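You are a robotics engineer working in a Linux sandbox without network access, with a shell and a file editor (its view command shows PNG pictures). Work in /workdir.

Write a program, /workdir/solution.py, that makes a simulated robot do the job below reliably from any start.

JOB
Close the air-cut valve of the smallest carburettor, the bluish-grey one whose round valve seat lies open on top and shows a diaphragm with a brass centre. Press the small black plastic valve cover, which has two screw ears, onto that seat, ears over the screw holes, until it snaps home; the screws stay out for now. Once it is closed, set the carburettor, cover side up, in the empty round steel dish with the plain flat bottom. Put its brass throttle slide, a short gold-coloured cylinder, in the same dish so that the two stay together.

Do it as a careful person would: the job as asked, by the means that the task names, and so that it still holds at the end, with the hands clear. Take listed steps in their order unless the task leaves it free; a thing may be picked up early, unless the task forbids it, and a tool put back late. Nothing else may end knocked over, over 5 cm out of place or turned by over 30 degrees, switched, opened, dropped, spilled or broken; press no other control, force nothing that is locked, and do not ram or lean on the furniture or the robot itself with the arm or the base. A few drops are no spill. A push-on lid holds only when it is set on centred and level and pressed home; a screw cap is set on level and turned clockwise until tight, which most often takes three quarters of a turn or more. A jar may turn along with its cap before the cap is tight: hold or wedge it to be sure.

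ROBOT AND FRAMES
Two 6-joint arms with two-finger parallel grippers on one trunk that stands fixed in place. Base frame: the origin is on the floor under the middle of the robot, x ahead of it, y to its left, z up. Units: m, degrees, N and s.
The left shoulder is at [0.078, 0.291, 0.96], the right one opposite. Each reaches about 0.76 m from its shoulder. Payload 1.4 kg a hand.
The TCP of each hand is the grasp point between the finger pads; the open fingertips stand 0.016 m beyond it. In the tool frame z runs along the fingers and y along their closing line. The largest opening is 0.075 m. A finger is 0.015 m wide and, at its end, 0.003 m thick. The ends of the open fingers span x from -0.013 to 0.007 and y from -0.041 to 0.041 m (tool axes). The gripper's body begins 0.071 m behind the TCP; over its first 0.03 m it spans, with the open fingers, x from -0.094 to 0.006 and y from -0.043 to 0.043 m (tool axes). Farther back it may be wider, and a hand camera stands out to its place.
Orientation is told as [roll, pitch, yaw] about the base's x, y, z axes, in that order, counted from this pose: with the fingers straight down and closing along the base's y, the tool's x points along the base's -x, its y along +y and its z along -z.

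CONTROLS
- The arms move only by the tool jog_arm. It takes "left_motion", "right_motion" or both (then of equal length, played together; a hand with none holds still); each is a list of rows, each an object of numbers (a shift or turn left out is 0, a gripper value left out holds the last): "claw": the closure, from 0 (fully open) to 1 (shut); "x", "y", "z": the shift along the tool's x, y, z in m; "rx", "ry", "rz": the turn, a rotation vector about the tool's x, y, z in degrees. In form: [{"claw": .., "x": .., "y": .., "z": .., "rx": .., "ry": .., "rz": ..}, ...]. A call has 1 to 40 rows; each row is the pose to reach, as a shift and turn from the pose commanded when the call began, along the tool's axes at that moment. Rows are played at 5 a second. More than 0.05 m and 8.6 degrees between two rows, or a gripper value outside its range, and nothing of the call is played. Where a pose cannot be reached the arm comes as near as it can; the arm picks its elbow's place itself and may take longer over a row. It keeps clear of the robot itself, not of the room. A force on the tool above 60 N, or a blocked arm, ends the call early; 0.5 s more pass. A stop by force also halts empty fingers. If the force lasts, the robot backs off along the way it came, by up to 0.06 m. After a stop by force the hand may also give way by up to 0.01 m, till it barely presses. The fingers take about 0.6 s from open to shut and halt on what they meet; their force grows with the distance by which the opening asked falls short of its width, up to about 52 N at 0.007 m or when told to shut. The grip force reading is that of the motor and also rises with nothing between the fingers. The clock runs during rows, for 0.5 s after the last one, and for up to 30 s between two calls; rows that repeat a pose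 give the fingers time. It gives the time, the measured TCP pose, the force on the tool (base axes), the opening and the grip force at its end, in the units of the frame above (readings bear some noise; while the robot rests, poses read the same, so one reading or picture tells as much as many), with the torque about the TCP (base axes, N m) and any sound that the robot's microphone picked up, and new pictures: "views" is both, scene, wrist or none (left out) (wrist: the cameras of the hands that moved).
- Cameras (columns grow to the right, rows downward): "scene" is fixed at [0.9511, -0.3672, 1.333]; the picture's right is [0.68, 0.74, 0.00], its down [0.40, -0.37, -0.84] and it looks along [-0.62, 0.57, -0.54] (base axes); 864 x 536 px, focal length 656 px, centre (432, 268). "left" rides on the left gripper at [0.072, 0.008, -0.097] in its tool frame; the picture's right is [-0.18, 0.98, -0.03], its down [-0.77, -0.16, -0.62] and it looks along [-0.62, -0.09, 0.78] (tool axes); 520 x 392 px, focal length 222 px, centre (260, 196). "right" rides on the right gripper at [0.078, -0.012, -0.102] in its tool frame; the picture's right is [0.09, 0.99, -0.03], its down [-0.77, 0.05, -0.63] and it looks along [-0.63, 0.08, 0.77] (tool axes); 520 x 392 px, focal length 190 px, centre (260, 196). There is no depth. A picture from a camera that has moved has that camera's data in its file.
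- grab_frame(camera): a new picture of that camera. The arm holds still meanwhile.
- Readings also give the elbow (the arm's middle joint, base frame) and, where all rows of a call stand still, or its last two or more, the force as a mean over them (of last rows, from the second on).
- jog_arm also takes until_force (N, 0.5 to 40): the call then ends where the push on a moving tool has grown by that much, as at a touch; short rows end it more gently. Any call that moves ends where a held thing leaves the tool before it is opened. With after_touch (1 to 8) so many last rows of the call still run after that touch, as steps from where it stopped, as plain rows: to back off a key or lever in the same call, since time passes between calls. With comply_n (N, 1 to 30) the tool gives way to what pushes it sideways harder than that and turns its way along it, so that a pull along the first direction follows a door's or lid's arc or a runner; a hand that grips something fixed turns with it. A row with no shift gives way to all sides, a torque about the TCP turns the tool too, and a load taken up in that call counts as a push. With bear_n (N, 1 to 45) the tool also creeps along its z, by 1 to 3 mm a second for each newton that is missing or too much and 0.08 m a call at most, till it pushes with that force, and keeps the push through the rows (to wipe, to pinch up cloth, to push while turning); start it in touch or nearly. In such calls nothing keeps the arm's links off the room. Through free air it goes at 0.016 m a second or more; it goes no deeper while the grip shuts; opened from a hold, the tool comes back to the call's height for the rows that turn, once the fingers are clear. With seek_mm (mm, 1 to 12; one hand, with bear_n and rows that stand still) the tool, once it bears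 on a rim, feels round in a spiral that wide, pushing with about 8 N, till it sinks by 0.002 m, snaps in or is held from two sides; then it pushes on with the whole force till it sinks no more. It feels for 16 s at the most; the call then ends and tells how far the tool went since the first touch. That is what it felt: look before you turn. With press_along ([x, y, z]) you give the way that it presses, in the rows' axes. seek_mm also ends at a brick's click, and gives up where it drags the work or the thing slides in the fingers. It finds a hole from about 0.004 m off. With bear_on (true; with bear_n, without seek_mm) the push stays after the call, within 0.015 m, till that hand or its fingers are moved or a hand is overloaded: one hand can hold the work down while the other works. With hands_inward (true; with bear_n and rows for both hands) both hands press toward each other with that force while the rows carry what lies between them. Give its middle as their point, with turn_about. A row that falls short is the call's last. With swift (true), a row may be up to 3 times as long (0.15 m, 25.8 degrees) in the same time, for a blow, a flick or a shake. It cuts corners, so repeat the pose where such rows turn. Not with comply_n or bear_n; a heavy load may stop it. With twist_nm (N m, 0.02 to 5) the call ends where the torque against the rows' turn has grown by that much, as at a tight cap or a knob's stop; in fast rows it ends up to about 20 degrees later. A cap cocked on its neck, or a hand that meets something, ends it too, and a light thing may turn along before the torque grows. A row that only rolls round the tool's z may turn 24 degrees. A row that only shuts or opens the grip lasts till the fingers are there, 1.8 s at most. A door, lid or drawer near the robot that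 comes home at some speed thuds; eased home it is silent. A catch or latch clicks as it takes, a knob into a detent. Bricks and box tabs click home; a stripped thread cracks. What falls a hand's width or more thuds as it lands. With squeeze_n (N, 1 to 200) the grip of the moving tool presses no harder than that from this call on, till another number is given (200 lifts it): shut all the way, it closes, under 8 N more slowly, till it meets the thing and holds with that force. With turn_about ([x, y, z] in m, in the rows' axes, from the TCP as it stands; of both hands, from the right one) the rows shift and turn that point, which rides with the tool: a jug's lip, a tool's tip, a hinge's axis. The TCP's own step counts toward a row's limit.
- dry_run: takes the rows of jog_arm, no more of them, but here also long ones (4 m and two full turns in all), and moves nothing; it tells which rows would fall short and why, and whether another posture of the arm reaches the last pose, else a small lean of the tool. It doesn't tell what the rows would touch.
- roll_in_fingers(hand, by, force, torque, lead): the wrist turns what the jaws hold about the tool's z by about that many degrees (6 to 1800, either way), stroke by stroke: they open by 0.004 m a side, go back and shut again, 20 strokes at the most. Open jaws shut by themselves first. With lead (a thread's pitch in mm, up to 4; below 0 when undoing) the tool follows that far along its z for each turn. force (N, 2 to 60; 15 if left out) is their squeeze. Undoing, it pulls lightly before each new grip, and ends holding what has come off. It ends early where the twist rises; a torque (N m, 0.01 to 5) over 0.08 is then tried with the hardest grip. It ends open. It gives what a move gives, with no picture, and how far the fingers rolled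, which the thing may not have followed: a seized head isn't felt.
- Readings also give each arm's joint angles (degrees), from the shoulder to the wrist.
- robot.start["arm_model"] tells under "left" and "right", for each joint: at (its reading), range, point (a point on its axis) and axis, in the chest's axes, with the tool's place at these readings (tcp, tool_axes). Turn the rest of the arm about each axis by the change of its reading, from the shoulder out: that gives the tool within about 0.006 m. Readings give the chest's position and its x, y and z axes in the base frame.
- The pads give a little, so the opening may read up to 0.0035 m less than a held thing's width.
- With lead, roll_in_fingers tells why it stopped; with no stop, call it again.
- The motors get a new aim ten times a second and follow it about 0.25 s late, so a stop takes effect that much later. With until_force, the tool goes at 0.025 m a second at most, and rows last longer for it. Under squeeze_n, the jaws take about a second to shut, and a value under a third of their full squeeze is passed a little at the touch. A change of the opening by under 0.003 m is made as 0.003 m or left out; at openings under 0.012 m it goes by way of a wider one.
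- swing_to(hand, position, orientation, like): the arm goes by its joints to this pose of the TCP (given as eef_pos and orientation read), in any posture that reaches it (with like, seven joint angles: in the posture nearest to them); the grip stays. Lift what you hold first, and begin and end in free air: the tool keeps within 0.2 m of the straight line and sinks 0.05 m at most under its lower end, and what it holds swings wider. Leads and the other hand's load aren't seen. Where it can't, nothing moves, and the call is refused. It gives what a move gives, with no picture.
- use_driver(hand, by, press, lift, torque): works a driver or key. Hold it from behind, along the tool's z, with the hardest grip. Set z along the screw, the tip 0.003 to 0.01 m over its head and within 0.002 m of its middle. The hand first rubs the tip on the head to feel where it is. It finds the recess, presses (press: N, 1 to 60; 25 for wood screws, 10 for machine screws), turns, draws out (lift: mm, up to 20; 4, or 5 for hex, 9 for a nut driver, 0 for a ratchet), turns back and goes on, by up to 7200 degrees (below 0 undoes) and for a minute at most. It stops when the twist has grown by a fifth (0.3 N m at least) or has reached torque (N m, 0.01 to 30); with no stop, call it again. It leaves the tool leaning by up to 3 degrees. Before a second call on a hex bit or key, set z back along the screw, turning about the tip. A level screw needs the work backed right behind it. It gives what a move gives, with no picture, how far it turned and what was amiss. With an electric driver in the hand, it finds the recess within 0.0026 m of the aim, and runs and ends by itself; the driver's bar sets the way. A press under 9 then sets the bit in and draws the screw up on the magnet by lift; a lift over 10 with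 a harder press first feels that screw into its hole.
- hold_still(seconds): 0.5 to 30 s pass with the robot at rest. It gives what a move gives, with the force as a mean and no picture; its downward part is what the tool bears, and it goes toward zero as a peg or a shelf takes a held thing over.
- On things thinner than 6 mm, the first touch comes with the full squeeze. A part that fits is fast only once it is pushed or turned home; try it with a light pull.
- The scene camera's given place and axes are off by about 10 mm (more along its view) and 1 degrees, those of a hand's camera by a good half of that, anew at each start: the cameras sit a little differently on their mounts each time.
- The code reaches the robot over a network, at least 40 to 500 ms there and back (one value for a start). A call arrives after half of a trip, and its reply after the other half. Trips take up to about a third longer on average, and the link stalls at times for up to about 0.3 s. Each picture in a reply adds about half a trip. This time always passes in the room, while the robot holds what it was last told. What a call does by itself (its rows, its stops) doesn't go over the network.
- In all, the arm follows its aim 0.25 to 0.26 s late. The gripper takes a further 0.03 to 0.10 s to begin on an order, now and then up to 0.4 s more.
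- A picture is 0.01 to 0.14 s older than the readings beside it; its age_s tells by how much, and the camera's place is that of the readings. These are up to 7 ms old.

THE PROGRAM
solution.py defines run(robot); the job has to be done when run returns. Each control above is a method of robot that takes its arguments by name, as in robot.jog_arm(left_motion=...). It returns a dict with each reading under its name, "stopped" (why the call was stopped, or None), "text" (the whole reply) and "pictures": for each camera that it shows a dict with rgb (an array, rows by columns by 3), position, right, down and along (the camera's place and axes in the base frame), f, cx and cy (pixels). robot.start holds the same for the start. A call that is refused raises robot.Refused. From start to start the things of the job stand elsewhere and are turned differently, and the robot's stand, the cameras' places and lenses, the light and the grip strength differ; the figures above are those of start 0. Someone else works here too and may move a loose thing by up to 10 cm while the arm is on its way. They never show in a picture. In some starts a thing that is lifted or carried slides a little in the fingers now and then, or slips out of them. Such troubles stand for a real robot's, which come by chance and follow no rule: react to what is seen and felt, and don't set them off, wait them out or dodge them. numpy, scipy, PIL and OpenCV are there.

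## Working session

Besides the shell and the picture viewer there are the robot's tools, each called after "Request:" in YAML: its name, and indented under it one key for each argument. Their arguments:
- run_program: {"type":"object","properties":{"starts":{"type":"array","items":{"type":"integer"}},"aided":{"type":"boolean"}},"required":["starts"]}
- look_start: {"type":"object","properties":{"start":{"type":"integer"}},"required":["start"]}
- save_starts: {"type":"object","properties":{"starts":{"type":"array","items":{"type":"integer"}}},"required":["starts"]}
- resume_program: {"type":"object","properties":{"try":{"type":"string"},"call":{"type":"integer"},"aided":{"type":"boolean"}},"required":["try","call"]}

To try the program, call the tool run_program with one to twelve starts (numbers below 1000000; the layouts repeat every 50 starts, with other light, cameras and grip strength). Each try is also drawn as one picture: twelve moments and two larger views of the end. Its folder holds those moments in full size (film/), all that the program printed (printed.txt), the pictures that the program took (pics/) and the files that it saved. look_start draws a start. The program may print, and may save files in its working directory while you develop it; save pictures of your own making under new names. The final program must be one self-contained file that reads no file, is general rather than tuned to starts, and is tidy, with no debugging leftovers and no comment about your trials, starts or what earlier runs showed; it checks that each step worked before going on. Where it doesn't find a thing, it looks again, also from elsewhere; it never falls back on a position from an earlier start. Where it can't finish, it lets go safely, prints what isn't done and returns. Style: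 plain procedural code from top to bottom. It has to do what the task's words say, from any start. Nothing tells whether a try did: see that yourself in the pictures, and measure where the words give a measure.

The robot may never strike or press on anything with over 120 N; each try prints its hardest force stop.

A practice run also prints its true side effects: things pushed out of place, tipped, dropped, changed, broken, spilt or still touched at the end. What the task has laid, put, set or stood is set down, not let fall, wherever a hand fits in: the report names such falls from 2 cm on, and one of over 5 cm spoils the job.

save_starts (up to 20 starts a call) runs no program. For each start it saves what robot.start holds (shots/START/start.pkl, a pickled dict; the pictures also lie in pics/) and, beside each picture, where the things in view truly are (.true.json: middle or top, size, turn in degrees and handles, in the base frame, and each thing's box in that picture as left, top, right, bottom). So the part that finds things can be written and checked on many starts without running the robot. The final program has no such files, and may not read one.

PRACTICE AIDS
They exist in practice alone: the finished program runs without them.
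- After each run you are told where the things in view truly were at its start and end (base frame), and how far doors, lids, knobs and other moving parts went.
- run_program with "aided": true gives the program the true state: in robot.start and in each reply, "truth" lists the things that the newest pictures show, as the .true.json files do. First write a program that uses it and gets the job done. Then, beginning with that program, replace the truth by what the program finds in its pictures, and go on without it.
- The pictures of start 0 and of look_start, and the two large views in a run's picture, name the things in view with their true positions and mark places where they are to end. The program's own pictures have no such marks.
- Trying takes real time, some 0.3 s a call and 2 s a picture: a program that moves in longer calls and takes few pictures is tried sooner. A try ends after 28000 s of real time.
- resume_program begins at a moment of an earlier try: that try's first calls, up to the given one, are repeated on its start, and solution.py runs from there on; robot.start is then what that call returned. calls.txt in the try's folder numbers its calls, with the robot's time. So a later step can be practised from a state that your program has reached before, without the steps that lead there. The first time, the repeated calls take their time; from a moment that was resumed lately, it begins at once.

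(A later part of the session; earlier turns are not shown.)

```bash
cd /workdir && mkdir -p tmp && python3 -c "
import pickle,json,numpy as np,cv2
for i in range(40):
    s=pickle.load(open(f'shots/{i}/start.pkl','rb'))
    th={}
    for c in ['scene','left','right']:
        for t in json.load(open(f'shots/{i}/pics/000_{c}.true.json'))['things']:
            th.setdefault(t['name'],t).setdefault('cams',[]).append(c[0])
    p=s['pictures']
    print(i,p['scene']['position'],p['scene']['along'],p['scene']['f'],p['left']['f'],p['right']['f'],s['left_eef_pos'],s['right_eef_pos'])
    for n,t in th.items(): print('    ',n,t['centre'],t.get('size'),t.get('yaw'),t.get('tilt'),t.get('foot_top_z'),''.join(t['cams']))
for k in range(4):
    ims=[cv2.resize(cv2.imread(f'shots/{i}/pics/000_scene.png'),(576,357),interpolation=cv2.INTER_AREA) for i in range(9*k,9*k+9)]
    cv2.imwrite(f'tmp/m{k}.png',np.vstack([np.hstack(ims[3*r:3*r+3]) for r in range(3)]))
"
```

```text
0 [ 0.9511 -0.3672  1.333 ] [-0.6176  0.568  -0.544 ] 655.7 222.1 189.8 [0.2862, 0.1686, 1.0153] [0.2558, -0.0962, 1.0158]
     small carburettor [0.659, 0.021, 0.806] [0.069, 0.099, 0.047] 163.0 0 [0.782, 0.829] slr
     steel parts dish [0.616, 0.284, 0.803] [0.15, 0.146, 0.042] 144.0 0 [0.782, 0.824] slr
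     brass throttle slide [0.542, 0.017, 0.791] [0.037, 0.017, 0.017] 140.0 0 [0.782, 0.799] slr
     valve diaphragm [0.654, 0.056, 0.827] None None None None slr
1 [ 0.6711 -0.6798  1.4748] [-0.4068  0.6991 -0.588 ] 736.3 227.6 212.3 [0.2926, 0.1575, 1.0247] [0.2778, -0.4403, 1.0031]
     small carburettor [0.46, -0.048, 0.794] [0.069, 0.099, 0.047] -80.0 0 [0.771, 0.818] slr
     steel parts dish [0.531, 0.16, 0.792] [0.15, 0.146, 0.042] 27.0 0 [0.771, 0.813] slr
     brass throttle slide [0.281, 0.195, 0.779] [0.037, 0.017, 0.017] -3.0 0 [0.771, 0.788] slr
     valve diaphragm [0.432, -0.069, 0.815] None None None None slr
     black valve cover [0.476, -0.134, 0.775] [0.037, 0.037, 0.009] -86.0 0 [0.771, 0.78] slr
2 [0.8558 0.3229 1.436 ] [-0.6803 -0.4078 -0.609 ] 724.7 236.2 228.6 [0.3051, 0.3003, 1.0122] [0.2708, -0.286, 1.0124]
     small carburettor [0.416, -0.3, 0.803] [0.069, 0.099, 0.047] -21.0 0 [0.78, 0.827] slr
     steel parts dish [0.489, -0.051, 0.801] [0.15, 0.146, 0.042] 5.0 0 [0.78, 0.822] slr
     brass throttle slide [0.327, -0.136, 0.788] [0.037, 0.017, 0.017] 8.0 0 [0.78, 0.797] slr
     valve diaphragm [0.419, -0.336, 0.824] None None None None slr
     black valve cover [0.231, -0.418, 0.784] [0.037, 0.037, 0.009] -141.0 0 [0.78, 0.789] slr
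     paper offcut [0.522, -0.494, 0.798] None None None None slr
     clutch pulley [0.599, -0.494, 0.801] [0.098, 0.098, 0.043] -131.0 0 [0.78, 0.823] slr
3 [ 1.074  -0.2381  1.682 ] [-0.5155  0.2862 -0.8077] 736.3 188.5 199.8 [0.2928, 0.161, 1.0184] [0.2749, -0.4443, 1.0165]
     small carburettor [0.622, -0.039, 0.808] [0.069, 0.099, 0.047] -62.0 0 [0.785, 0.832] slr
     steel parts dish [0.753, 0.18, 0.806] [0.15, 0.146, 0.042] -120.0 0 [0.785, 0.827] slr
     brass throttle slide [0.548, 0.18, 0.793] [0.037, 0.017, 0.017] -171.0 0 [0.785, 0.802] slr
     valve diaphragm [0.601, -0.068, 0.829] None None None None slr
4 [ 1.0536 -0.0688  1.3707] [-0.855   0.0209 -0.5182] 736.3 227.9 231.9 [0.3056, 0.2979, 1.0102] [0.2383, -0.3122, 1.01]
     small carburettor [0.411, -0.316, 0.801] [0.069, 0.099, 0.047] -107.0 0 [0.778, 0.825] slr
     steel parts dish [0.462, -0.088, 0.799] [0.15, 0.146, 0.042] 103.0 0 [0.778, 0.82] slr
     brass throttle slide [0.332, -0.218, 0.786] [0.037, 0.017, 0.017] -13.0 0 [0.778, 0.795] slr
     valve diaphragm [0.376, -0.322, 0.822] None None None None slr
     black valve cover [0.261, -0.383, 0.782] [0.037, 0.037, 0.009] -118.0 0 [0.778, 0.787] slr
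     paper offcut [0.562, -0.447, 0.796] None None None None slr
5 [ 1.0575 -0.1118  1.448 ] [-0.7429  0.1108 -0.6602] 701.4 232.8 207.3 [0.2624, 0.0796, 1.0185] [0.2519, -0.1087, 1.019]
     small carburettor [0.549, -0.104, 0.809] [0.069, 0.099, 0.047] -2.0 0 [0.785, 0.832] slr
     steel parts dish [0.58, 0.168, 0.806] [0.15, 0.146, 0.042] 29.0 0 [0.785, 0.827] slr
     brass throttle slide [0.659, 0.005, 0.794] [0.037, 0.017, 0.017] 61.0 0 [0.785, 0.802] slr
     valve diaphragm [0.564, -0.136, 0.83] None None None None slr
6 [ 0.7856 -0.5887  1.4142] [-0.5344  0.6688 -0.5169] 736.3 228.7 223.9 [0.3068, 0.2509, 1.0034] [0.3006, -0.3995, 1.0008]
     small carburettor [0.436, 0.029, 0.794] [0.069, 0.099, 0.047] 14.0 0 [0.77, 0.817] slr
     steel parts dish [0.419, 0.306, 0.791] [0.15, 0.146, 0.042] -114.0 0 [0.77, 0.812] slr
     brass throttle slide [0.35, 0.171, 0.779] [0.037, 0.017, 0.017] -39.0 0 [0.77, 0.787] slr
     valve diaphragm [0.459, 0.002, 0.815] None None None None slr
     wire brush [0.558, 0.435, 0.79] [0.266, 0.03, 0.04] -89.0 0 [0.77, 0.81] slr
     black valve cover [0.434, -0.123, 0.775] [0.037, 0.037, 0.009] -102.0 0 [0.77, 0.779] slr
     long paper towel [0.641, -0.455, 0.772] None None None None slr
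7 [ 0.4119 -0.5913  1.6841] [ 0.1696  0.7058 -0.6878] 736.3 198.9 191.2 [0.3192, 0.2337, 1.0169] [0.2835, -0.4284, 1.0135]
     small carburettor [0.615, 0.028, 0.807] [0.069, 0.099, 0.047] -170.0 0 [0.784, 0.831] slr
     steel parts dish [0.733, 0.239, 0.805] [0.15, 0.146, 0.042] -118.0 0 [0.784, 0.826] slr
     brass throttle slide [0.496, 0.185, 0.792] [0.037, 0.017, 0.017] -11.0 0 [0.784, 0.8] slr
     valve diaphragm [0.594, 0.057, 0.828] None None None None slr
8 [0.9803 0.3246 1.3856] [-0.7489 -0.3446 -0.566 ] 736.3 187.2 197.4 [0.2815, 0.1804, 1.0073] [0.2951, -0.4077, 1.0045]
     small carburettor [0.375, 0.031, 0.798] [0.069, 0.099, 0.047] -169.0 0 [0.775, 0.822] slr
     steel parts dish [0.428, 0.276, 0.796] [0.15, 0.146, 0.042] 77.0 0 [0.775, 0.817] slr
     brass throttle slide [0.258, 0.119, 0.783] [0.037, 0.017, 0.017] 179.0 0 [0.775, 0.792] slr
     valve diaphragm [0.353, 0.059, 0.819] None None None None slr
     black valve cover [0.438, -0.132, 0.779] [0.037, 0.037, 0.009] -76.0 0 [0.775, 0.784] slr
     wire brush [0.529, 0.415, 0.795] [0.266, 0.03, 0.04] -68.0 0 [0.775, 0.815] slr
     long paper towel [0.677, -0.459, 0.776] None None None None slr
9 [ 0.0894 -0.5709  1.592 ] [ 0.3991  0.5398 -0.7411] 487.0 218.6 213.5 [0.2548, 0.0997, 1.0187] [0.264, -0.4579, 1.0152]
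     small carburettor [0.624, -0.059, 0.809] [0.069, 0.099, 0.047] -50.0 0 [0.785, 0.833] slr
     steel parts dish [0.743, 0.161, 0.806] [0.15, 0.146, 0.042] 17.0 0 [0.785, 0.827] slr
     brass throttle slide [0.502, 0.028, 0.794] [0.037, 0.017, 0.017] 76.0 0 [0.785, 0.802] slr
     valve diaphragm [0.61, -0.092, 0.83] None None None None slr
10 [0.6827 0.1631 1.5994] [-0.3606 -0.3978 -0.8436] 586.5 229.8 223.3 [0.2688, 0.0371, 1.0146] [0.2845, -0.2725, 1.0123]
     small carburettor [0.465, -0.252, 0.803] [0.069, 0.099, 0.047] -76.0 0 [0.78, 0.827] slr
     steel parts dish [0.525, -0.029, 0.801] [0.15, 0.146, 0.042] -26.0 0 [0.78, 0.822] slr
     brass throttle slide [0.334, -0.094, 0.788] [0.037, 0.017, 0.017] -154.0 0 [0.78, 0.797] slr
     valve diaphragm [0.438, -0.275, 0.824] None None None None slr
     black valve cover [0.295, -0.355, 0.784] [0.037, 0.037, 0.009] -117.0 0 [0.78, 0.789] slr
     paper offcut [0.599, -0.418, 0.798] None None None None slr
11 [ 0.8606 -0.0166  1.4436] [-0.6919  0.0492 -0.7203] 686.3 198.2 205.8 [0.3075, 0.1372, 1.0141] [0.2623, -0.0788, 1.0123]
     small carburettor [0.374, -0.031, 0.803] [0.069, 0.099, 0.047] -171.0 0 [0.779, 0.826] slr
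     steel parts dish [0.484, 0.142, 0.8] [0.15, 0.146, 0.042] -99.0 0 [0.779, 0.821] slr
     brass throttle slide [0.3, 0.119, 0.788] [0.037, 0.017, 0.017] 119.0 0 [0.779, 0.796] slr
     valve diaphragm [0.353, -0.002, 0.824] None None None None slr
     black valve cover [0.424, -0.14, 0.783] [0.037, 0.037, 0.009] -110.0 0 [0.779, 0.788] slr
     wire brush [0.586, 0.419, 0.799] [0.266, 0.03, 0.04] -83.0 0 [0.779, 0.819] slr
12 [0.2025 0.8334 1.7459] [ 0.2233 -0.4817 -0.8474] 586.6 224.1 235.4 [0.2927, 0.3817, 1.0198] [0.398, -0.302, 0.8843]
     small carburettor [0.529, 0.442, 0.81] [0.069, 0.099, 0.047] -21.0 0 [0.787, 0.834] slr
     steel parts dish [0.384, 0.659, 0.808] [0.15, 0.146, 0.042] 34.0 0 [0.787, 0.829] slr
     brass throttle slide [0.228, 0.573, 0.795] [0.037, 0.017, 0.017] -166.0 0 [0.787, 0.804] slr
     valve diaphragm [0.532, 0.407, 0.831] None None None None slr
     black valve cover [0.608, 0.39, 0.791] [0.037, 0.037, 0.009] -44.0 0 [0.787, 0.796] slr
13 [-0.283   0.3768  1.3877] [ 0.721  -0.4273 -0.5455] 736.3 194.3 190.1 [0.3459, 0.2381, 1.0057] [0.2959, -0.4099, 1.0072]
     small carburettor [0.46, 0.031, 0.796] [0.069, 0.099, 0.047] 31.0 0 [0.772, 0.819] slr
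     steel parts dish [0.414, 0.286, 0.793] [0.15, 0.146, 0.042] -11.0 0 [0.772, 0.814] slr
     brass throttle slide [0.355, 0.131, 0.781] [0.037, 0.017, 0.017] -162.0 0 [0.772, 0.789] slr
     wire brush [0.567, 0.387, 0.792] [0.266, 0.03, 0.04] -89.0 0 [0.772, 0.812] slr
     valve diaphragm [0.49, 0.012, 0.817] None None None None slr
     black valve cover [0.427, -0.157, 0.776] [0.037, 0.037, 0.009] -74.0 0 [0.772, 0.781] slr
     small float bowl [0.682, 0.366, 0.784] [0.061, 0.047, 0.024] 10.0 0 [0.772, 0.796] slr
     long paper towel [0.665, -0.476, 0.774] None None None None slr
14 [0.746  0.2509 1.5713] [-0.4856 -0.2806 -0.8279] 736.3 192.8 217.2 [0.2866, 0.1714, 1.0111] [0.2565, -0.0975, 1.0118]
     small carburettor [0.515, 0.02, 0.802] [0.069, 0.099, 0.047] 151.0 0 [0.778, 0.825] slr
     steel parts dish [0.402, 0.228, 0.799] [0.15, 0.146, 0.042] 5.0 0 [0.778, 0.82] slr
     brass throttle slide [0.254, -0.026, 0.787] [0.037, 0.017, 0.017] 14.0 0 [0.778, 0.795] slr
     black valve cover [0.458, -0.171, 0.783] [0.037, 0.037, 0.009] -98.0 0 [0.778, 0.787] slr
     valve diaphragm [0.517, 0.056, 0.823] None None None None slr
     wire brush [0.562, 0.449, 0.798] [0.266, 0.03, 0.04] -92.0 0 [0.778, 0.818] slr
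15 [0.4277 0.5663 1.4835] [ 0.0811 -0.71   -0.6995] 605.7 205.6 223.6 [0.2601, 0.0839, 1.0147] [0.3015, -0.1457, 1.015]
     small carburettor [0.695, -0.142, 0.805] [0.069, 0.099, 0.047] -1.0 0 [0.781, 0.828] slr
     steel parts dish [0.591, 0.175, 0.802] [0.15, 0.146, 0.042] -171.0 0 [0.781, 0.823] slr
     brass throttle slide [0.583, -0.101, 0.79] [0.037, 0.017, 0.017] -94.0 0 [0.781, 0.798] slr
     valve diaphragm [0.71, -0.174, 0.826] None None None None slr
     black valve cover [0.671, -0.28, 0.786] [0.037, 0.037, 0.009] -104.0 0 [0.781, 0.79] slr
16 [0.9098 0.0315 1.4851] [-0.6835 -0.0844 -0.7251] 682.2 227.3 227.4 [0.2557, 0.0928, 1.0061] [0.3024, -0.1459, 1.0107]
     small carburettor [0.414, -0.094, 0.797] [0.069, 0.099, 0.047] 64.0 0 [0.773, 0.82] slr
     steel parts dish [0.504, 0.095, 0.794] [0.15, 0.146, 0.042] 18.0 0 [0.773, 0.815] slr
     brass throttle slide [0.33, 0.192, 0.782] [0.037, 0.017, 0.017] 112.0 0 [0.773, 0.79] slr
     valve diaphragm [0.449, -0.093, 0.818] None None None None slr
     black valve cover [0.405, -0.223, 0.778] [0.037, 0.037, 0.009] -103.0 0 [0.773, 0.782] slr
     wire brush [0.562, 0.312, 0.793] [0.266, 0.03, 0.04] -78.0 0 [0.773, 0.814] slr
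     paper offcut [0.678, -0.111, 0.792] None None None None slr
17 [ 0.7214 -0.6577  1.5332] [-0.1924  0.6324 -0.7504] 673.8 227.6 230.9 [0.2713, 0.049, 1.0174] [0.3121, -0.2806, 1.0166]
     small carburettor [0.735, -0.255, 0.807] [0.069, 0.099, 0.047] 159.0 0 [0.784, 0.831] slr
     steel parts dish [0.7, -0.048, 0.805] [0.15, 0.146, 0.042] 70.0 0 [0.784, 0.826] slr
     brass throttle slide [0.613, -0.155, 0.792] [0.037, 0.017, 0.017] 6.0 0 [0.784, 0.8] slr
     black valve cover [0.671, -0.363, 0.788] [0.037, 0.037, 0.009] -68.0 0 [0.784, 0.792] slr
18 [0.635  0.4307 1.6354] [-0.1453 -0.4912 -0.8588] 736.3 236.3 202.1 [0.2965, 0.1532, 1.0177] [0.2736, -0.4459, 1.0158]
     small carburettor [0.704, 0.027, 0.808] [0.069, 0.099, 0.047] 100.0 0 [0.784, 0.831] slr
     steel parts dish [0.614, 0.162, 0.805] [0.15, 0.146, 0.042] -179.0 0 [0.784, 0.826] slr
     brass throttle slide [0.615, 0.06, 0.793] [0.037, 0.017, 0.017] 165.0 0 [0.784, 0.801] slr
19 [ 0.4962 -0.5293  1.3558] [-0.3003  0.7866 -0.5395] 736.3 202.4 228.9 [0.2995, 0.256, 1.0068] [0.2716, -0.028, 1.0088]
     small carburettor [0.421, 0.066, 0.798] [0.069, 0.099, 0.047] 90.0 0 [0.775, 0.822] slr
     steel parts dish [0.441, 0.218, 0.796] [0.15, 0.146, 0.042] 95.0 0 [0.775, 0.817] slr
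     brass throttle slide [0.313, 0.132, 0.783] [0.037, 0.017, 0.017] -168.0 0 [0.775, 0.792] slr
     black valve cover [0.399, -0.089, 0.779] [0.037, 0.037, 0.009] -70.0 0 [0.775, 0.784] slr
     valve diaphragm [0.452, 0.082, 0.819] None None None None slr
     wire brush [0.472, 0.526, 0.795] [0.266, 0.03, 0.04] -81.0 0 [0.775, 0.815] slr
     paper offcut [0.661, 0.069, 0.799] None None None None slr
20 [0.8914 0.2119 1.5953] [-0.6074 -0.2069 -0.767 ] 641.2 213.9 235.9 [0.2577, 0.0934, 1.0094] [0.2599, -0.4624, 1.007]
     small carburettor [0.383, -0.076, 0.8] [0.069, 0.099, 0.047] -114.0 0 [0.776, 0.823] slr
     steel parts dish [0.553, 0.161, 0.797] [0.15, 0.146, 0.042] 150.0 0 [0.776, 0.818] slr
     brass throttle slide [0.353, 0.014, 0.785] [0.037, 0.017, 0.017] -66.0 0 [0.776, 0.793] slr
     long paper towel [0.245, -0.579, 0.778] None None None None slr
     flat paper towel [0.315, -0.575, 0.777] None None None None slr
     valve diaphragm [0.347, -0.077, 0.821] None None None None slr
     crumpled tissue [0.34, -0.6, 0.785] None None None None slr
     creased paper towel [0.207, -0.63, 0.778] None None None None slr
     carburettor top plate [0.26, -0.685, 0.782] [0.04, 0.021, 0.012] -150.0 0 [0.776, 0.788] slr
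     rusty nut [0.286, -0.716, 0.78] [0.014, 0.014, 0.008] -113.0 0 [0.776, 0.784] slr
     loose screw [0.268, -0.722, 0.779] [0.017, 0.006, 0.006] -11.0 6 [0.775, 0.783] slr
     throttle spring [0.363, -0.701, 0.781] [0.056, 0.01, 0.01] 164.0 18 [0.775, 0.788] slr
     emery strip [0.331, -0.712, 0.777] None None None None slr
     black valve cover [0.304, -0.192, 0.781] [0.037, 0.037, 0.009] -114.0 0 [0.776, 0.785] slr
     clear screwdriver [0.305, -0.747, 0.784] [0.128, 0.014, 0.014] 172.0 0 [0.776, 0.791] slr
     brown rag [0.187, -0.759, 0.781] None None None None slr
21 [ 0.6116 -0.5715  1.3472] [-0.4363  0.7476 -0.5008] 736.3 226.4 204.4 [0.3382, 0.2599, 1.0141] [0.261, -0.072, 1.0141]
     small carburettor [0.406, 0.014, 0.804] [0.069, 0.099, 0.047] -140.0 0 [0.781, 0.828] slr
     steel parts dish [0.467, 0.177, 0.802] [0.15, 0.146, 0.042] -75.0 0 [0.781, 0.823] slr
     brass throttle slide [0.321, 0.212, 0.789] [0.037, 0.017, 0.017] -90.0 0 [0.781, 0.798] slr
     valve diaphragm [0.373, 0.027, 0.825] None None None None slr
     black valve cover [0.367, -0.137, 0.785] [0.037, 0.037, 0.009] -115.0 0 [0.781, 0.79] slr
     wire brush [0.514, 0.398, 0.801] [0.266, 0.03, 0.04] -68.0 0 [0.781, 0.821] slr
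     small float bowl [0.68, 0.375, 0.793] [0.061, 0.047, 0.024] -1.0 0 [0.781, 0.805] slr
22 [ 0.9282 -0.3503  1.405 ] [-0.7825  0.3144 -0.5374] 736.3 199.4 196.5 [0.306, 0.2506, 1.0035] [0.2989, -0.3994, 1.0008]
     small carburettor [0.433, 0.065, 0.794] [0.069, 0.099, 0.047] 30.0 0 [0.77, 0.818] slr
     steel parts dish [0.326, 0.241, 0.791] [0.15, 0.146, 0.042] 43.0 0 [0.77, 0.812] slr
     brass throttle slide [0.191, 0.078, 0.779] [0.037, 0.017, 0.017] -88.0 0 [0.77, 0.787] slr
     valve diaphragm [0.463, 0.045, 0.815] None None None None slr
     wire brush [0.48, 0.522, 0.791] [0.266, 0.03, 0.04] -61.0 0 [0.77, 0.811] slr
     long paper towel [0.626, -0.415, 0.772] None None None None slr
     black valve cover [0.395, -0.088, 0.775] [0.037, 0.037, 0.009] -87.0 0 [0.77, 0.779] slr
     creased paper towel [0.634, -0.478, 0.772] None None None None slr
     flat paper towel [0.673, -0.363, 0.771] None None None None slr
     paper offcut [0.643, 0.058, 0.787] None None None None slr
23 [1.0138 0.117  1.4719] [-0.7228 -0.1373 -0.6773] 655.8 216.2 212.4 [0.2656, 0.0602, 1.0048] [0.2917, -0.1607, 1.0035]
     small carburettor [0.375, -0.125, 0.794] [0.069, 0.099, 0.047] -103.0 0 [0.77, 0.817] slr
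     steel parts dish [0.614, 0.108, 0.791] [0.15, 0.146, 0.042] -25.0 0 [0.77, 0.812] slr
     brass throttle slide [0.361, -0.003, 0.779] [0.037, 0.017, 0.017] 170.0 0 [0.77, 0.787] slr
     valve diaphragm [0.34, -0.133, 0.815] None None None None slr
     black valve cover [0.339, -0.24, 0.775] [0.037, 0.037, 0.009] -119.0 0 [0.77, 0.779] slr
     paper offcut [0.64, -0.347, 0.793] None None None None slr
24 [0.9595 0.0808 1.3562] [-0.8242 -0.0345 -0.5653] 736.3 186.1 216.0 [0.2916, 0.1626, 1.022] [0.2652, -0.0594, 1.0216]
     small carburettor [0.366, 0.03, 0.812] [0.069, 0.099, 0.047] -57.0 0 [0.788, 0.835] slr
     steel parts dish [0.426, 0.19, 0.809] [0.15, 0.146, 0.042] 147.0 0 [0.788, 0.83] slr
     brass throttle slide [0.301, 0.125, 0.797] [0.037, 0.017, 0.017] 140.0 0 [0.788, 0.805] slr
     valve diaphragm [0.348, -0.001, 0.833] None None None None slr
     black valve cover [0.401, -0.125, 0.793] [0.037, 0.037, 0.009] -98.0 0 [0.788, 0.797] slr
     wire brush [0.504, 0.522, 0.808] [0.266, 0.03, 0.04] -112.0 0 [0.788, 0.828] slr
25 [0.9746 0.4707 1.419 ] [-0.5319 -0.5805 -0.6165] 736.3 215.6 212.7 [0.2581, 0.0851, 1.0207] [0.2561, -0.4669, 1.0188]
     small carburettor [0.671, -0.078, 0.811] [0.069, 0.099, 0.047] 160.0 0 [0.787, 0.834] slr
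     steel parts dish [0.656, 0.169, 0.808] [0.15, 0.146, 0.042] 170.0 0 [0.787, 0.829] slr
     brass throttle slide [0.515, -0.027, 0.796] [0.037, 0.017, 0.017] 173.0 0 [0.787, 0.804] slr
26 [ 0.8924 -0.2276  1.4157] [-0.7118  0.3201 -0.6252] 736.3 218.4 224.7 [0.2925, 0.1612, 1.0312] [0.2564, -0.0956, 1.0089]
     small carburettor [0.43, -0.023, 0.8] [0.069, 0.099, 0.047] 54.0 0 [0.776, 0.823] slr
     steel parts dish [0.471, 0.17, 0.797] [0.15, 0.146, 0.042] 114.0 0 [0.776, 0.818] slr
     brass throttle slide [0.212, 0.089, 0.785] [0.037, 0.017, 0.017] -93.0 0 [0.776, 0.793] slr
     black valve cover [0.378, -0.128, 0.781] [0.037, 0.037, 0.009] -105.0 0 [0.776, 0.785] slr
     valve diaphragm [0.465, -0.029, 0.821] None None None None slr
     wire brush [0.501, 0.429, 0.796] [0.266, 0.03, 0.04] -88.0 0 [0.776, 0.817] slr
27 [0.9269 0.3785 1.4082] [-0.5819 -0.4892 -0.6497] 736.3 215.0 214.8 [0.256, 0.0924, 1.0051] [0.3028, -0.1382, 1.0043]
     small carburettor [0.534, -0.025, 0.795] [0.069, 0.099, 0.047] 158.0 0 [0.771, 0.818] slr
     steel parts dish [0.614, 0.138, 0.792] [0.15, 0.146, 0.042] 62.0 0 [0.771, 0.813] slr
     brass throttle slide [0.476, 0.028, 0.78] [0.037, 0.017, 0.017] 131.0 0 [0.771, 0.788] slr
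     valve diaphragm [0.53, 0.011, 0.816] None None None None slr
     black valve cover [0.55, -0.18, 0.776] [0.037, 0.037, 0.009] -90.0 0 [0.771, 0.78] slr
28 [0.8734 0.4644 1.3898] [-0.6686 -0.4677 -0.5781] 736.3 231.6 228.1 [0.3192, 0.2303, 1.0222] [0.264, -0.0685, 1.0223]
     small carburettor [0.549, 0.097, 0.813] [0.069, 0.099, 0.047] 91.0 0 [0.789, 0.836] slr
     steel parts dish [0.397, 0.257, 0.81] [0.15, 0.146, 0.042] 72.0 0 [0.789, 0.831] slr
     brass throttle slide [0.403, 0.041, 0.798] [0.037, 0.017, 0.017] 9.0 0 [0.789, 0.806] slr
     black valve cover [0.434, -0.121, 0.793] [0.037, 0.037, 0.009] -107.0 0 [0.789, 0.798] slr
     valve diaphragm [0.581, 0.114, 0.834] None None None None slr
     wire brush [0.569, 0.447, 0.809] [0.266, 0.03, 0.04] -79.0 0 [0.789, 0.829] slr
29 [1.02   0.2818 1.4998] [-0.5837 -0.3155 -0.7482] 681.8 204.2 225.5 [0.2805, 0.1815, 1.0145] [0.267, -0.048, 1.0148]
     small carburettor [0.754, 0.092, 0.805] [0.069, 0.099, 0.047] 82.0 0 [0.782, 0.829] slr
     steel parts dish [0.602, 0.243, 0.803] [0.15, 0.146, 0.042] -70.0 0 [0.782, 0.824] slr
     brass throttle slide [0.542, 0.039, 0.79] [0.037, 0.017, 0.017] 114.0 0 [0.782, 0.798] slr
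30 [0.9288 0.5645 1.3459] [-0.4834 -0.662  -0.5727] 736.3 205.6 224.1 [0.2965, 0.1514, 1.0151] [0.2521, -0.1063, 1.0147]
     small carburettor [0.684, 0.003, 0.806] [0.069, 0.099, 0.047] -17.0 0 [0.782, 0.829] slr
     steel parts dish [0.657, 0.22, 0.803] [0.15, 0.146, 0.042] 87.0 0 [0.782, 0.824] slr
     brass throttle slide [0.519, -0.063, 0.791] [0.037, 0.017, 0.017] 22.0 0 [0.782, 0.799] slr
31 [0.991  0.4408 1.6877] [-0.6368 -0.387  -0.6669] 736.3 210.2 229.5 [0.294, 0.1556, 1.0234] [0.3009, -0.1448, 1.0228]
     small carburettor [0.434, -0.028, 0.813] [0.069, 0.099, 0.047] 33.0 0 [0.79, 0.837] slr
     steel parts dish [0.342, 0.198, 0.811] [0.15, 0.146, 0.042] 3.0 0 [0.79, 0.832] slr
     brass throttle slide [0.343, -0.055, 0.798] [0.037, 0.017, 0.017] -70.0 0 [0.79, 0.806] slr
     black valve cover [0.395, -0.201, 0.794] [0.037, 0.037, 0.009] -100.0 0 [0.79, 0.798] slr
     valve diaphragm [0.465, -0.046, 0.834] None None None None slr
     wire brush [0.507, 0.386, 0.81] [0.266, 0.03, 0.04] -80.0 0 [0.79, 0.83] slr
     paper offcut [0.669, -0.052, 0.808] None None None None slr
32 [0.8424 0.2052 1.5559] [-0.5678 -0.0977 -0.8174] 736.3 205.0 231.4 [0.3211, 0.2313, 1.0111] [0.2668, -0.0518, 1.0114]
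     small carburettor [0.489, 0.067, 0.801] [0.069, 0.099, 0.047] -38.0 0 [0.778, 0.825] slr
     steel parts dish [0.489, 0.278, 0.799] [0.15, 0.146, 0.042] -101.0 0 [0.778, 0.82] slr
     brass throttle slide [0.291, 0.085, 0.786] [0.037, 0.017, 0.017] -120.0 0 [0.778, 0.795] slr
     valve diaphragm [0.482, 0.032, 0.822] None None None None slr
     black valve cover [0.464, -0.034, 0.782] [0.037, 0.037, 0.009] -90.0 0 [0.778, 0.787] slr
     wire brush [0.51, 0.521, 0.798] [0.266, 0.03, 0.04] -36.0 0 [0.778, 0.818] slr
33 [0.5405 0.4096 1.6197] [-0.2466 -0.4662 -0.8496] 679.8 195.9 199.8 [0.2831, 0.1726, 1.0115] [0.2672, -0.4541, 1.0097]
     small carburettor [0.44, -0.11, 0.802] [0.069, 0.099, 0.047] 3.0 0 [0.779, 0.826] slr
     steel parts dish [0.439, 0.21, 0.8] [0.15, 0.146, 0.042] 16.0 0 [0.779, 0.821] slr
     brass throttle slide [0.367, 0.082, 0.787] [0.037, 0.017, 0.017] 141.0 0 [0.779, 0.796] slr
     valve diaphragm [0.458, -0.141, 0.824] None None None None slr
     wire brush [0.522, 0.455, 0.799] [0.266, 0.03, 0.04] -78.0 0 [0.779, 0.819] slr
     black valve cover [0.508, -0.201, 0.783] [0.037, 0.037, 0.009] -71.0 0 [0.779, 0.788] slr
34 [1.0258 0.0634 1.4659] [-0.6435 -0.1651 -0.7474] 686.0 223.9 235.3 [0.2637, 0.0727, 1.0158] [0.2999, -0.1435, 1.0153]
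     small carburettor [0.631, -0.097, 0.806] [0.069, 0.099, 0.047] -15.0 0 [0.782, 0.829] slr
     steel parts dish [0.666, 0.102, 0.803] [0.15, 0.146, 0.042] 101.0 0 [0.782, 0.824] slr
     brass throttle slide [0.53, 0.005, 0.791] [0.037, 0.017, 0.017] -75.0 0 [0.782, 0.799] slr
     valve diaphragm [0.638, -0.132, 0.827] None None None None slr
     black valve cover [0.634, -0.239, 0.787] [0.037, 0.037, 0.009] -98.0 0 [0.782, 0.791] slr
35 [0.8988 0.1088 1.4713] [-0.6819 -0.0553 -0.7294] 735.1 205.5 218.3 [0.3021, 0.2553, 1.0033] [0.2658, -0.0655, 1.0033]
     small carburettor [0.413, 0.06, 0.794] [0.069, 0.099, 0.047] 37.0 0 [0.77, 0.818] slr
     steel parts dish [0.482, 0.249, 0.791] [0.15, 0.146, 0.042] 96.0 0 [0.77, 0.812] slr
     brass throttle slide [0.349, 0.192, 0.779] [0.037, 0.017, 0.017] -175.0 0 [0.77, 0.787] slr
     valve diaphragm [0.445, 0.045, 0.815] None None None None slr
     black valve cover [0.473, -0.125, 0.775] [0.037, 0.037, 0.009] -98.0 0 [0.77, 0.779] slr
     wire brush [0.578, 0.442, 0.791] [0.266, 0.03, 0.04] -74.0 0 [0.77, 0.811] slr
36 [ 0.7998 -0.538   1.3267] [-0.3616  0.7655 -0.5323] 683.4 198.7 227.8 [0.3017, 0.1422, 1.0206] [0.3034, -0.1396, 1.0202]
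     small carburettor [0.674, -0.055, 0.81] [0.069, 0.099, 0.047] -173.0 0 [0.787, 0.834] slr
     steel parts dish [0.687, 0.129, 0.808] [0.15, 0.146, 0.042] 101.0 0 [0.787, 0.829] slr
     brass throttle slide [0.542, 0.157, 0.795] [0.037, 0.017, 0.017] -126.0 0 [0.787, 0.804] slr
     valve diaphragm [0.654, -0.025, 0.832] None None None None slr
     black valve cover [0.686, -0.151, 0.791] [0.037, 0.037, 0.009] -82.0 0 [0.787, 0.796] slr
37 [1.1311 0.4657 1.4178] [-0.7235 -0.3723 -0.5814] 736.3 189.7 216.1 [0.2895, 0.2695, 1.0151] [0.397, -0.3025, 0.883]
     small carburettor [0.713, 0.096, 0.806] [0.069, 0.099, 0.047] -9.0 0 [0.782, 0.829] slr
     steel parts dish [0.534, 0.335, 0.803] [0.15, 0.146, 0.042] 26.0 0 [0.782, 0.824] slr
     brass throttle slide [0.502, 0.163, 0.791] [0.037, 0.017, 0.017] 2.0 0 [0.782, 0.799] slr
     black valve cover [0.649, -0.051, 0.787] [0.037, 0.037, 0.009] -84.0 0 [0.782, 0.791] slr
38 [0.6553 0.2616 1.5652] [-0.4405 -0.3596 -0.8226] 691.5 234.1 236.2 [0.2539, 0.0994, 1.0051] [0.2967, -0.1493, 1.0053]
     small carburettor [0.39, -0.14, 0.795] [0.069, 0.099, 0.047] -3.0 0 [0.772, 0.819] slr
     steel parts dish [0.417, 0.171, 0.793] [0.15, 0.146, 0.042] 92.0 0 [0.772, 0.814] slr
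     brass throttle slide [0.401, 0.038, 0.78] [0.037, 0.017, 0.017] -88.0 0 [0.772, 0.789] slr
     valve diaphragm [0.404, -0.172, 0.816] None None None None slr
     black valve cover [0.455, -0.227, 0.776] [0.037, 0.037, 0.009] -70.0 0 [0.772, 0.781] slr
     wire brush [0.532, 0.342, 0.792] [0.266, 0.03, 0.04] -55.0 0 [0.772, 0.812] slr
39 [1.0074 0.2286 1.5142] [-0.5685 -0.3497 -0.7447] 736.3 227.9 231.6 [0.2661, 0.0718, 1.0206] [0.2826, -0.1755, 1.02]
     small carburettor [0.638, -0.117, 0.81] [0.069, 0.099, 0.047] -68.0 0 [0.787, 0.834] slr
     steel parts dish [0.621, 0.148, 0.808] [0.15, 0.146, 0.042] 130.0 0 [0.787, 0.829] slr
     brass throttle slide [0.517, -0.074, 0.795] [0.037, 0.017, 0.017] 19.0 0 [0.787, 0.804] slr
     valve diaphragm [0.614, -0.144, 0.831] None None None None slr
```

View /workdir/tmp/m0.png

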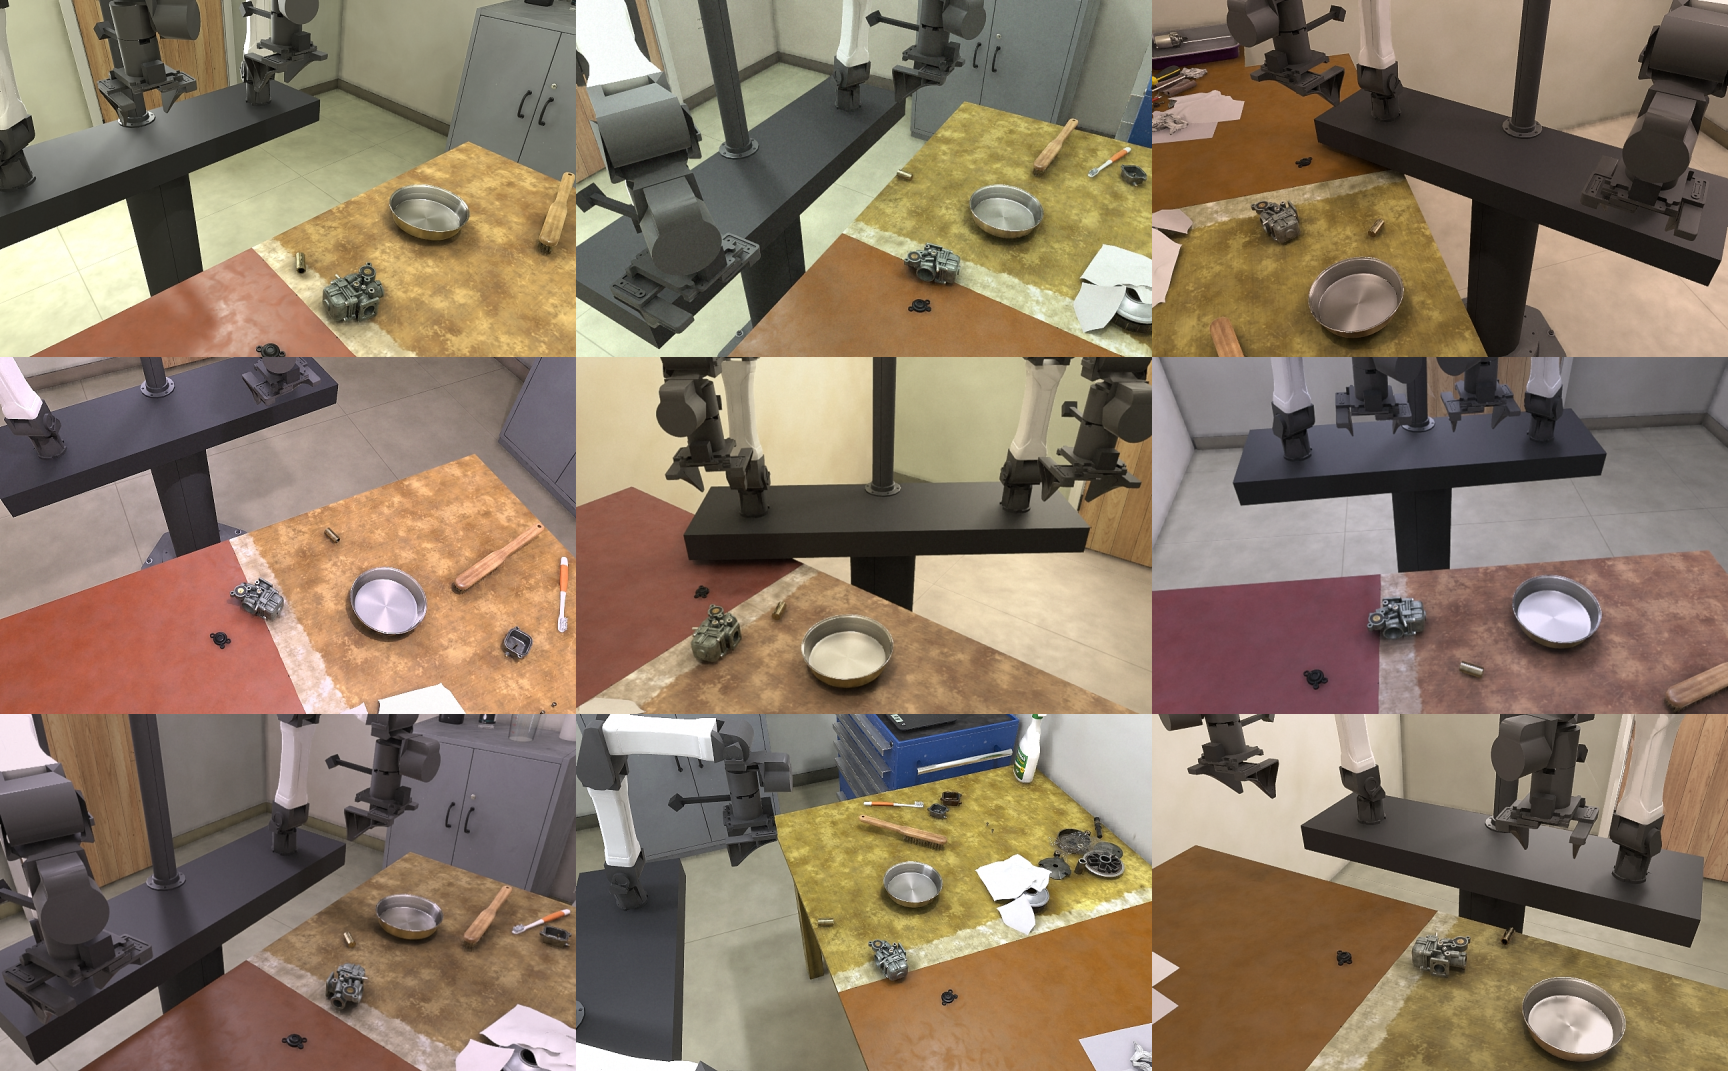

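View /workdir/tmp/m1.png

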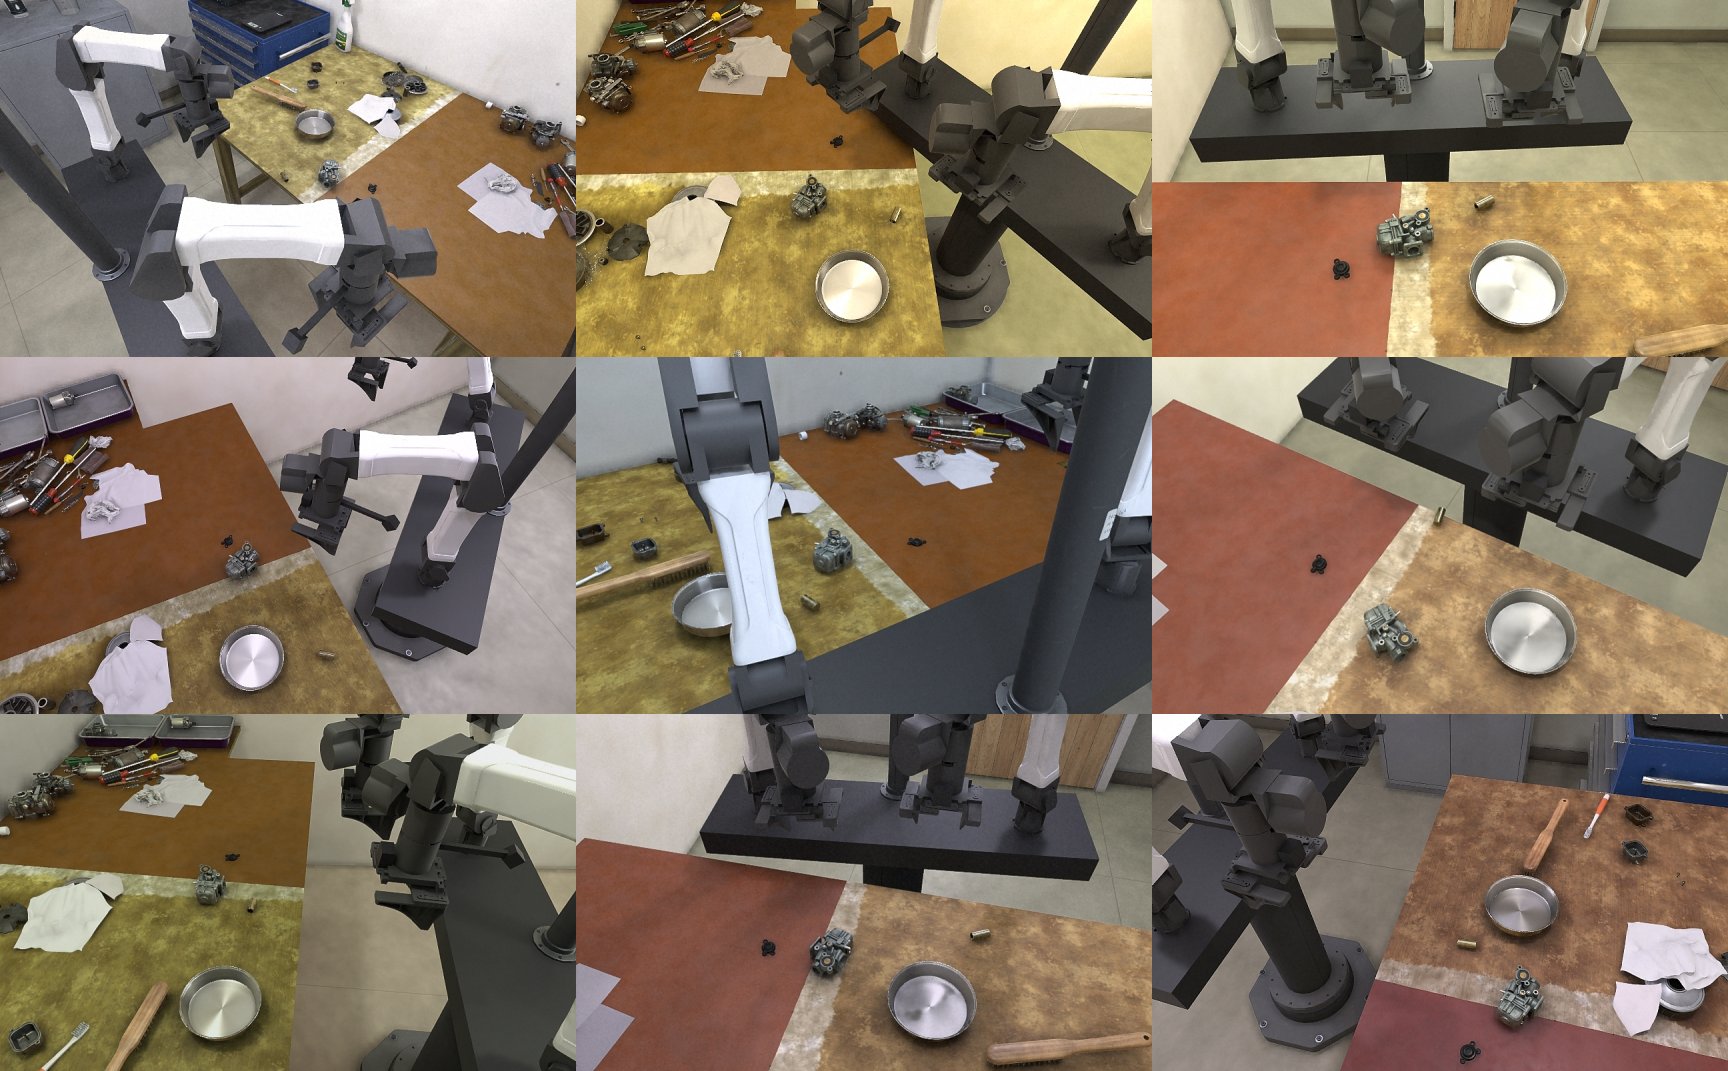

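View /workdir/tmp/m2.png

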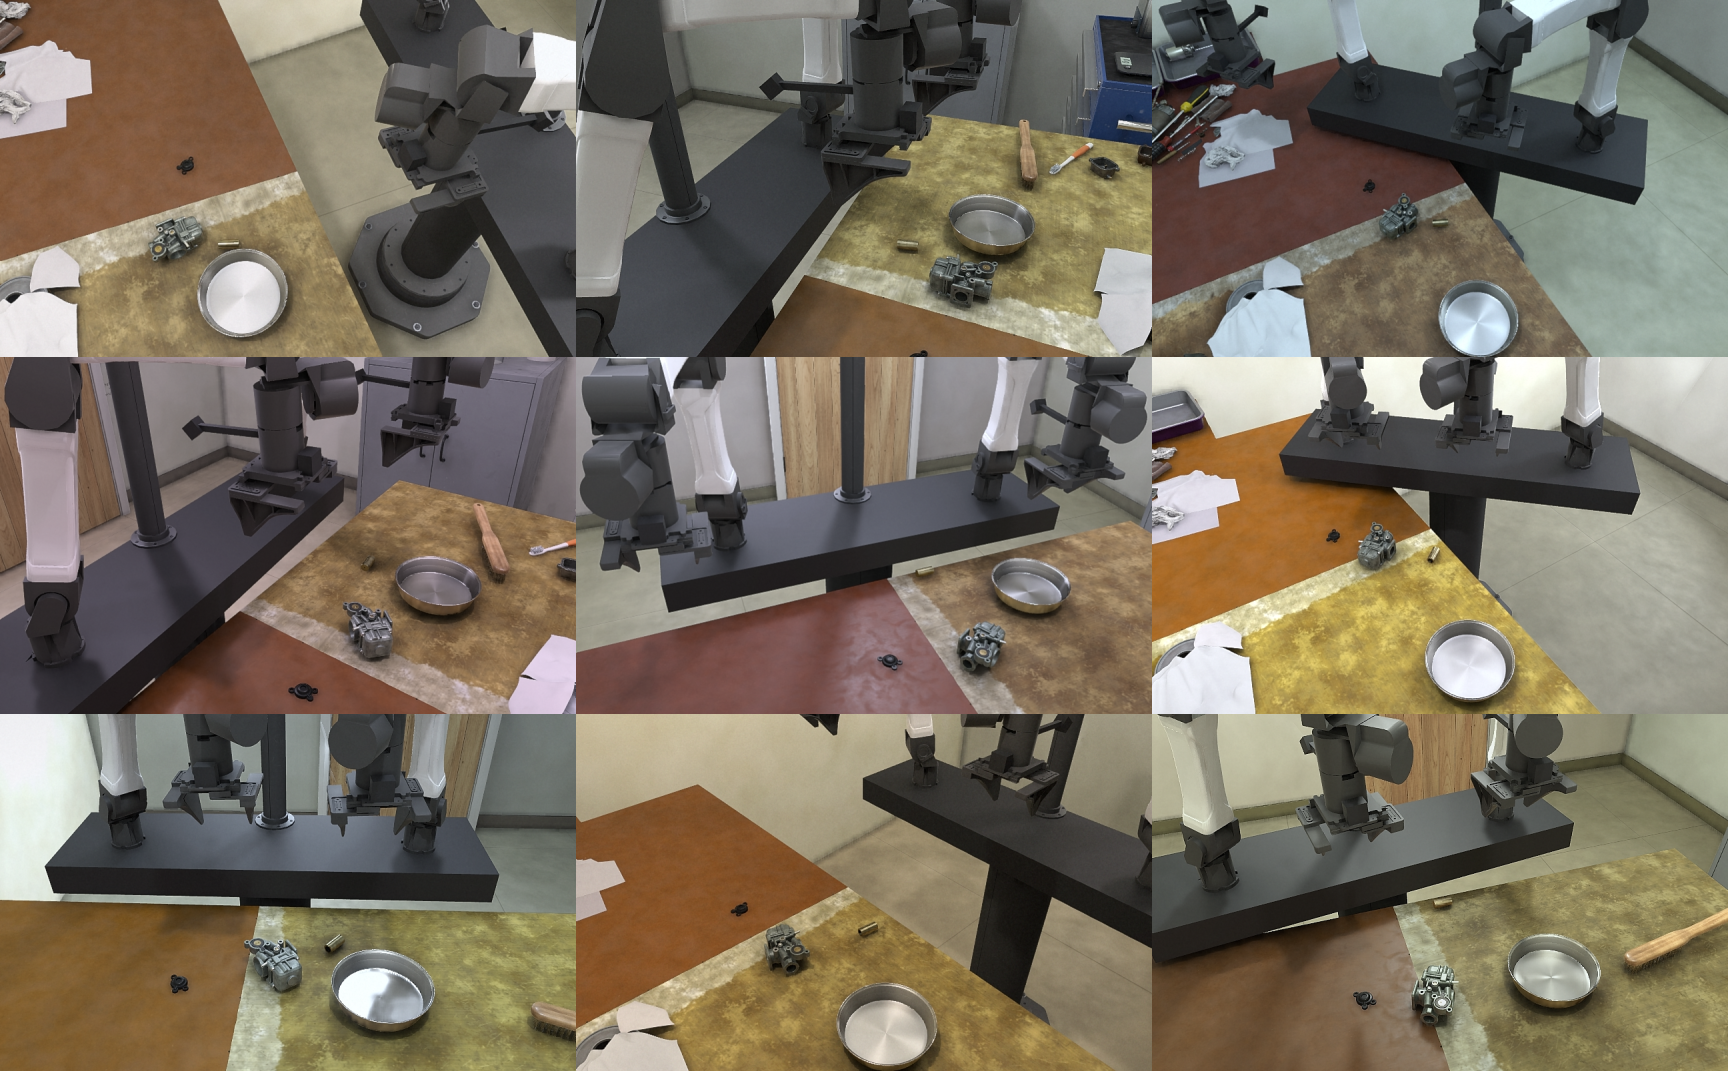

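```bash
cd /workdir && cat > tmp/crops.py <<'E'
import pickle,json,numpy as np,cv2,sys
name=sys.argv[1]; S=int(sys.argv[2]); n=int(sys.argv[3]); cols=int(sys.argv[4])
out=[]
for i in range(40):
    im=cv2.imread(f'shots/{i}/pics/000_scene.png')
    for t in json.load(open(f'shots/{i}/pics/000_scene.true.json'))['things']:
        if t['name']==name:
            b=t['box']; c=((b[0]+b[2])/2,(b[1]+b[3])/2); s=max(b[2]-b[0],b[3]-b[1])*1.2
            k=S/s
            M=np.array([[k,0,S/2-k*c[0]],[0,k,S/2-k*c[1]]])
            o=cv2.warpAffine(im,M,(S,S),flags=cv2.INTER_CUBIC)
            cv2.putText(o,f"{i} {t.get('yaw')}",(2,12),0,0.45,(255,255,255),1)
            out.append((s,o))
out.sort(key=lambda a:-a[0])
out=[o for s,o in out][:n]
while len(out)%cols: out.append(out[0]*0)
cv2.imwrite('tmp/c.png',np.vstack([np.hstack(out[r:r+cols]) for r in range(0,len(out),cols)]))
E
python3 tmp/crops.py "small carburettor" 380 12 4; cp tmp/c.png tmp/c1.png;  python3 tmp/crops.py "black valve cover" 220 12 6
```

```text
Traceback (most recent call last):
  File "/workdir/tmp/crops.py", line 8, in <module>
    b=t['box']; c=((b[0]+b[2])/2,(b[1]+b[3])/2); s=max(b[2]-b[0],b[3]-b[1])*1.2
      ~^^^^^^^
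KeyError: 'box'
```

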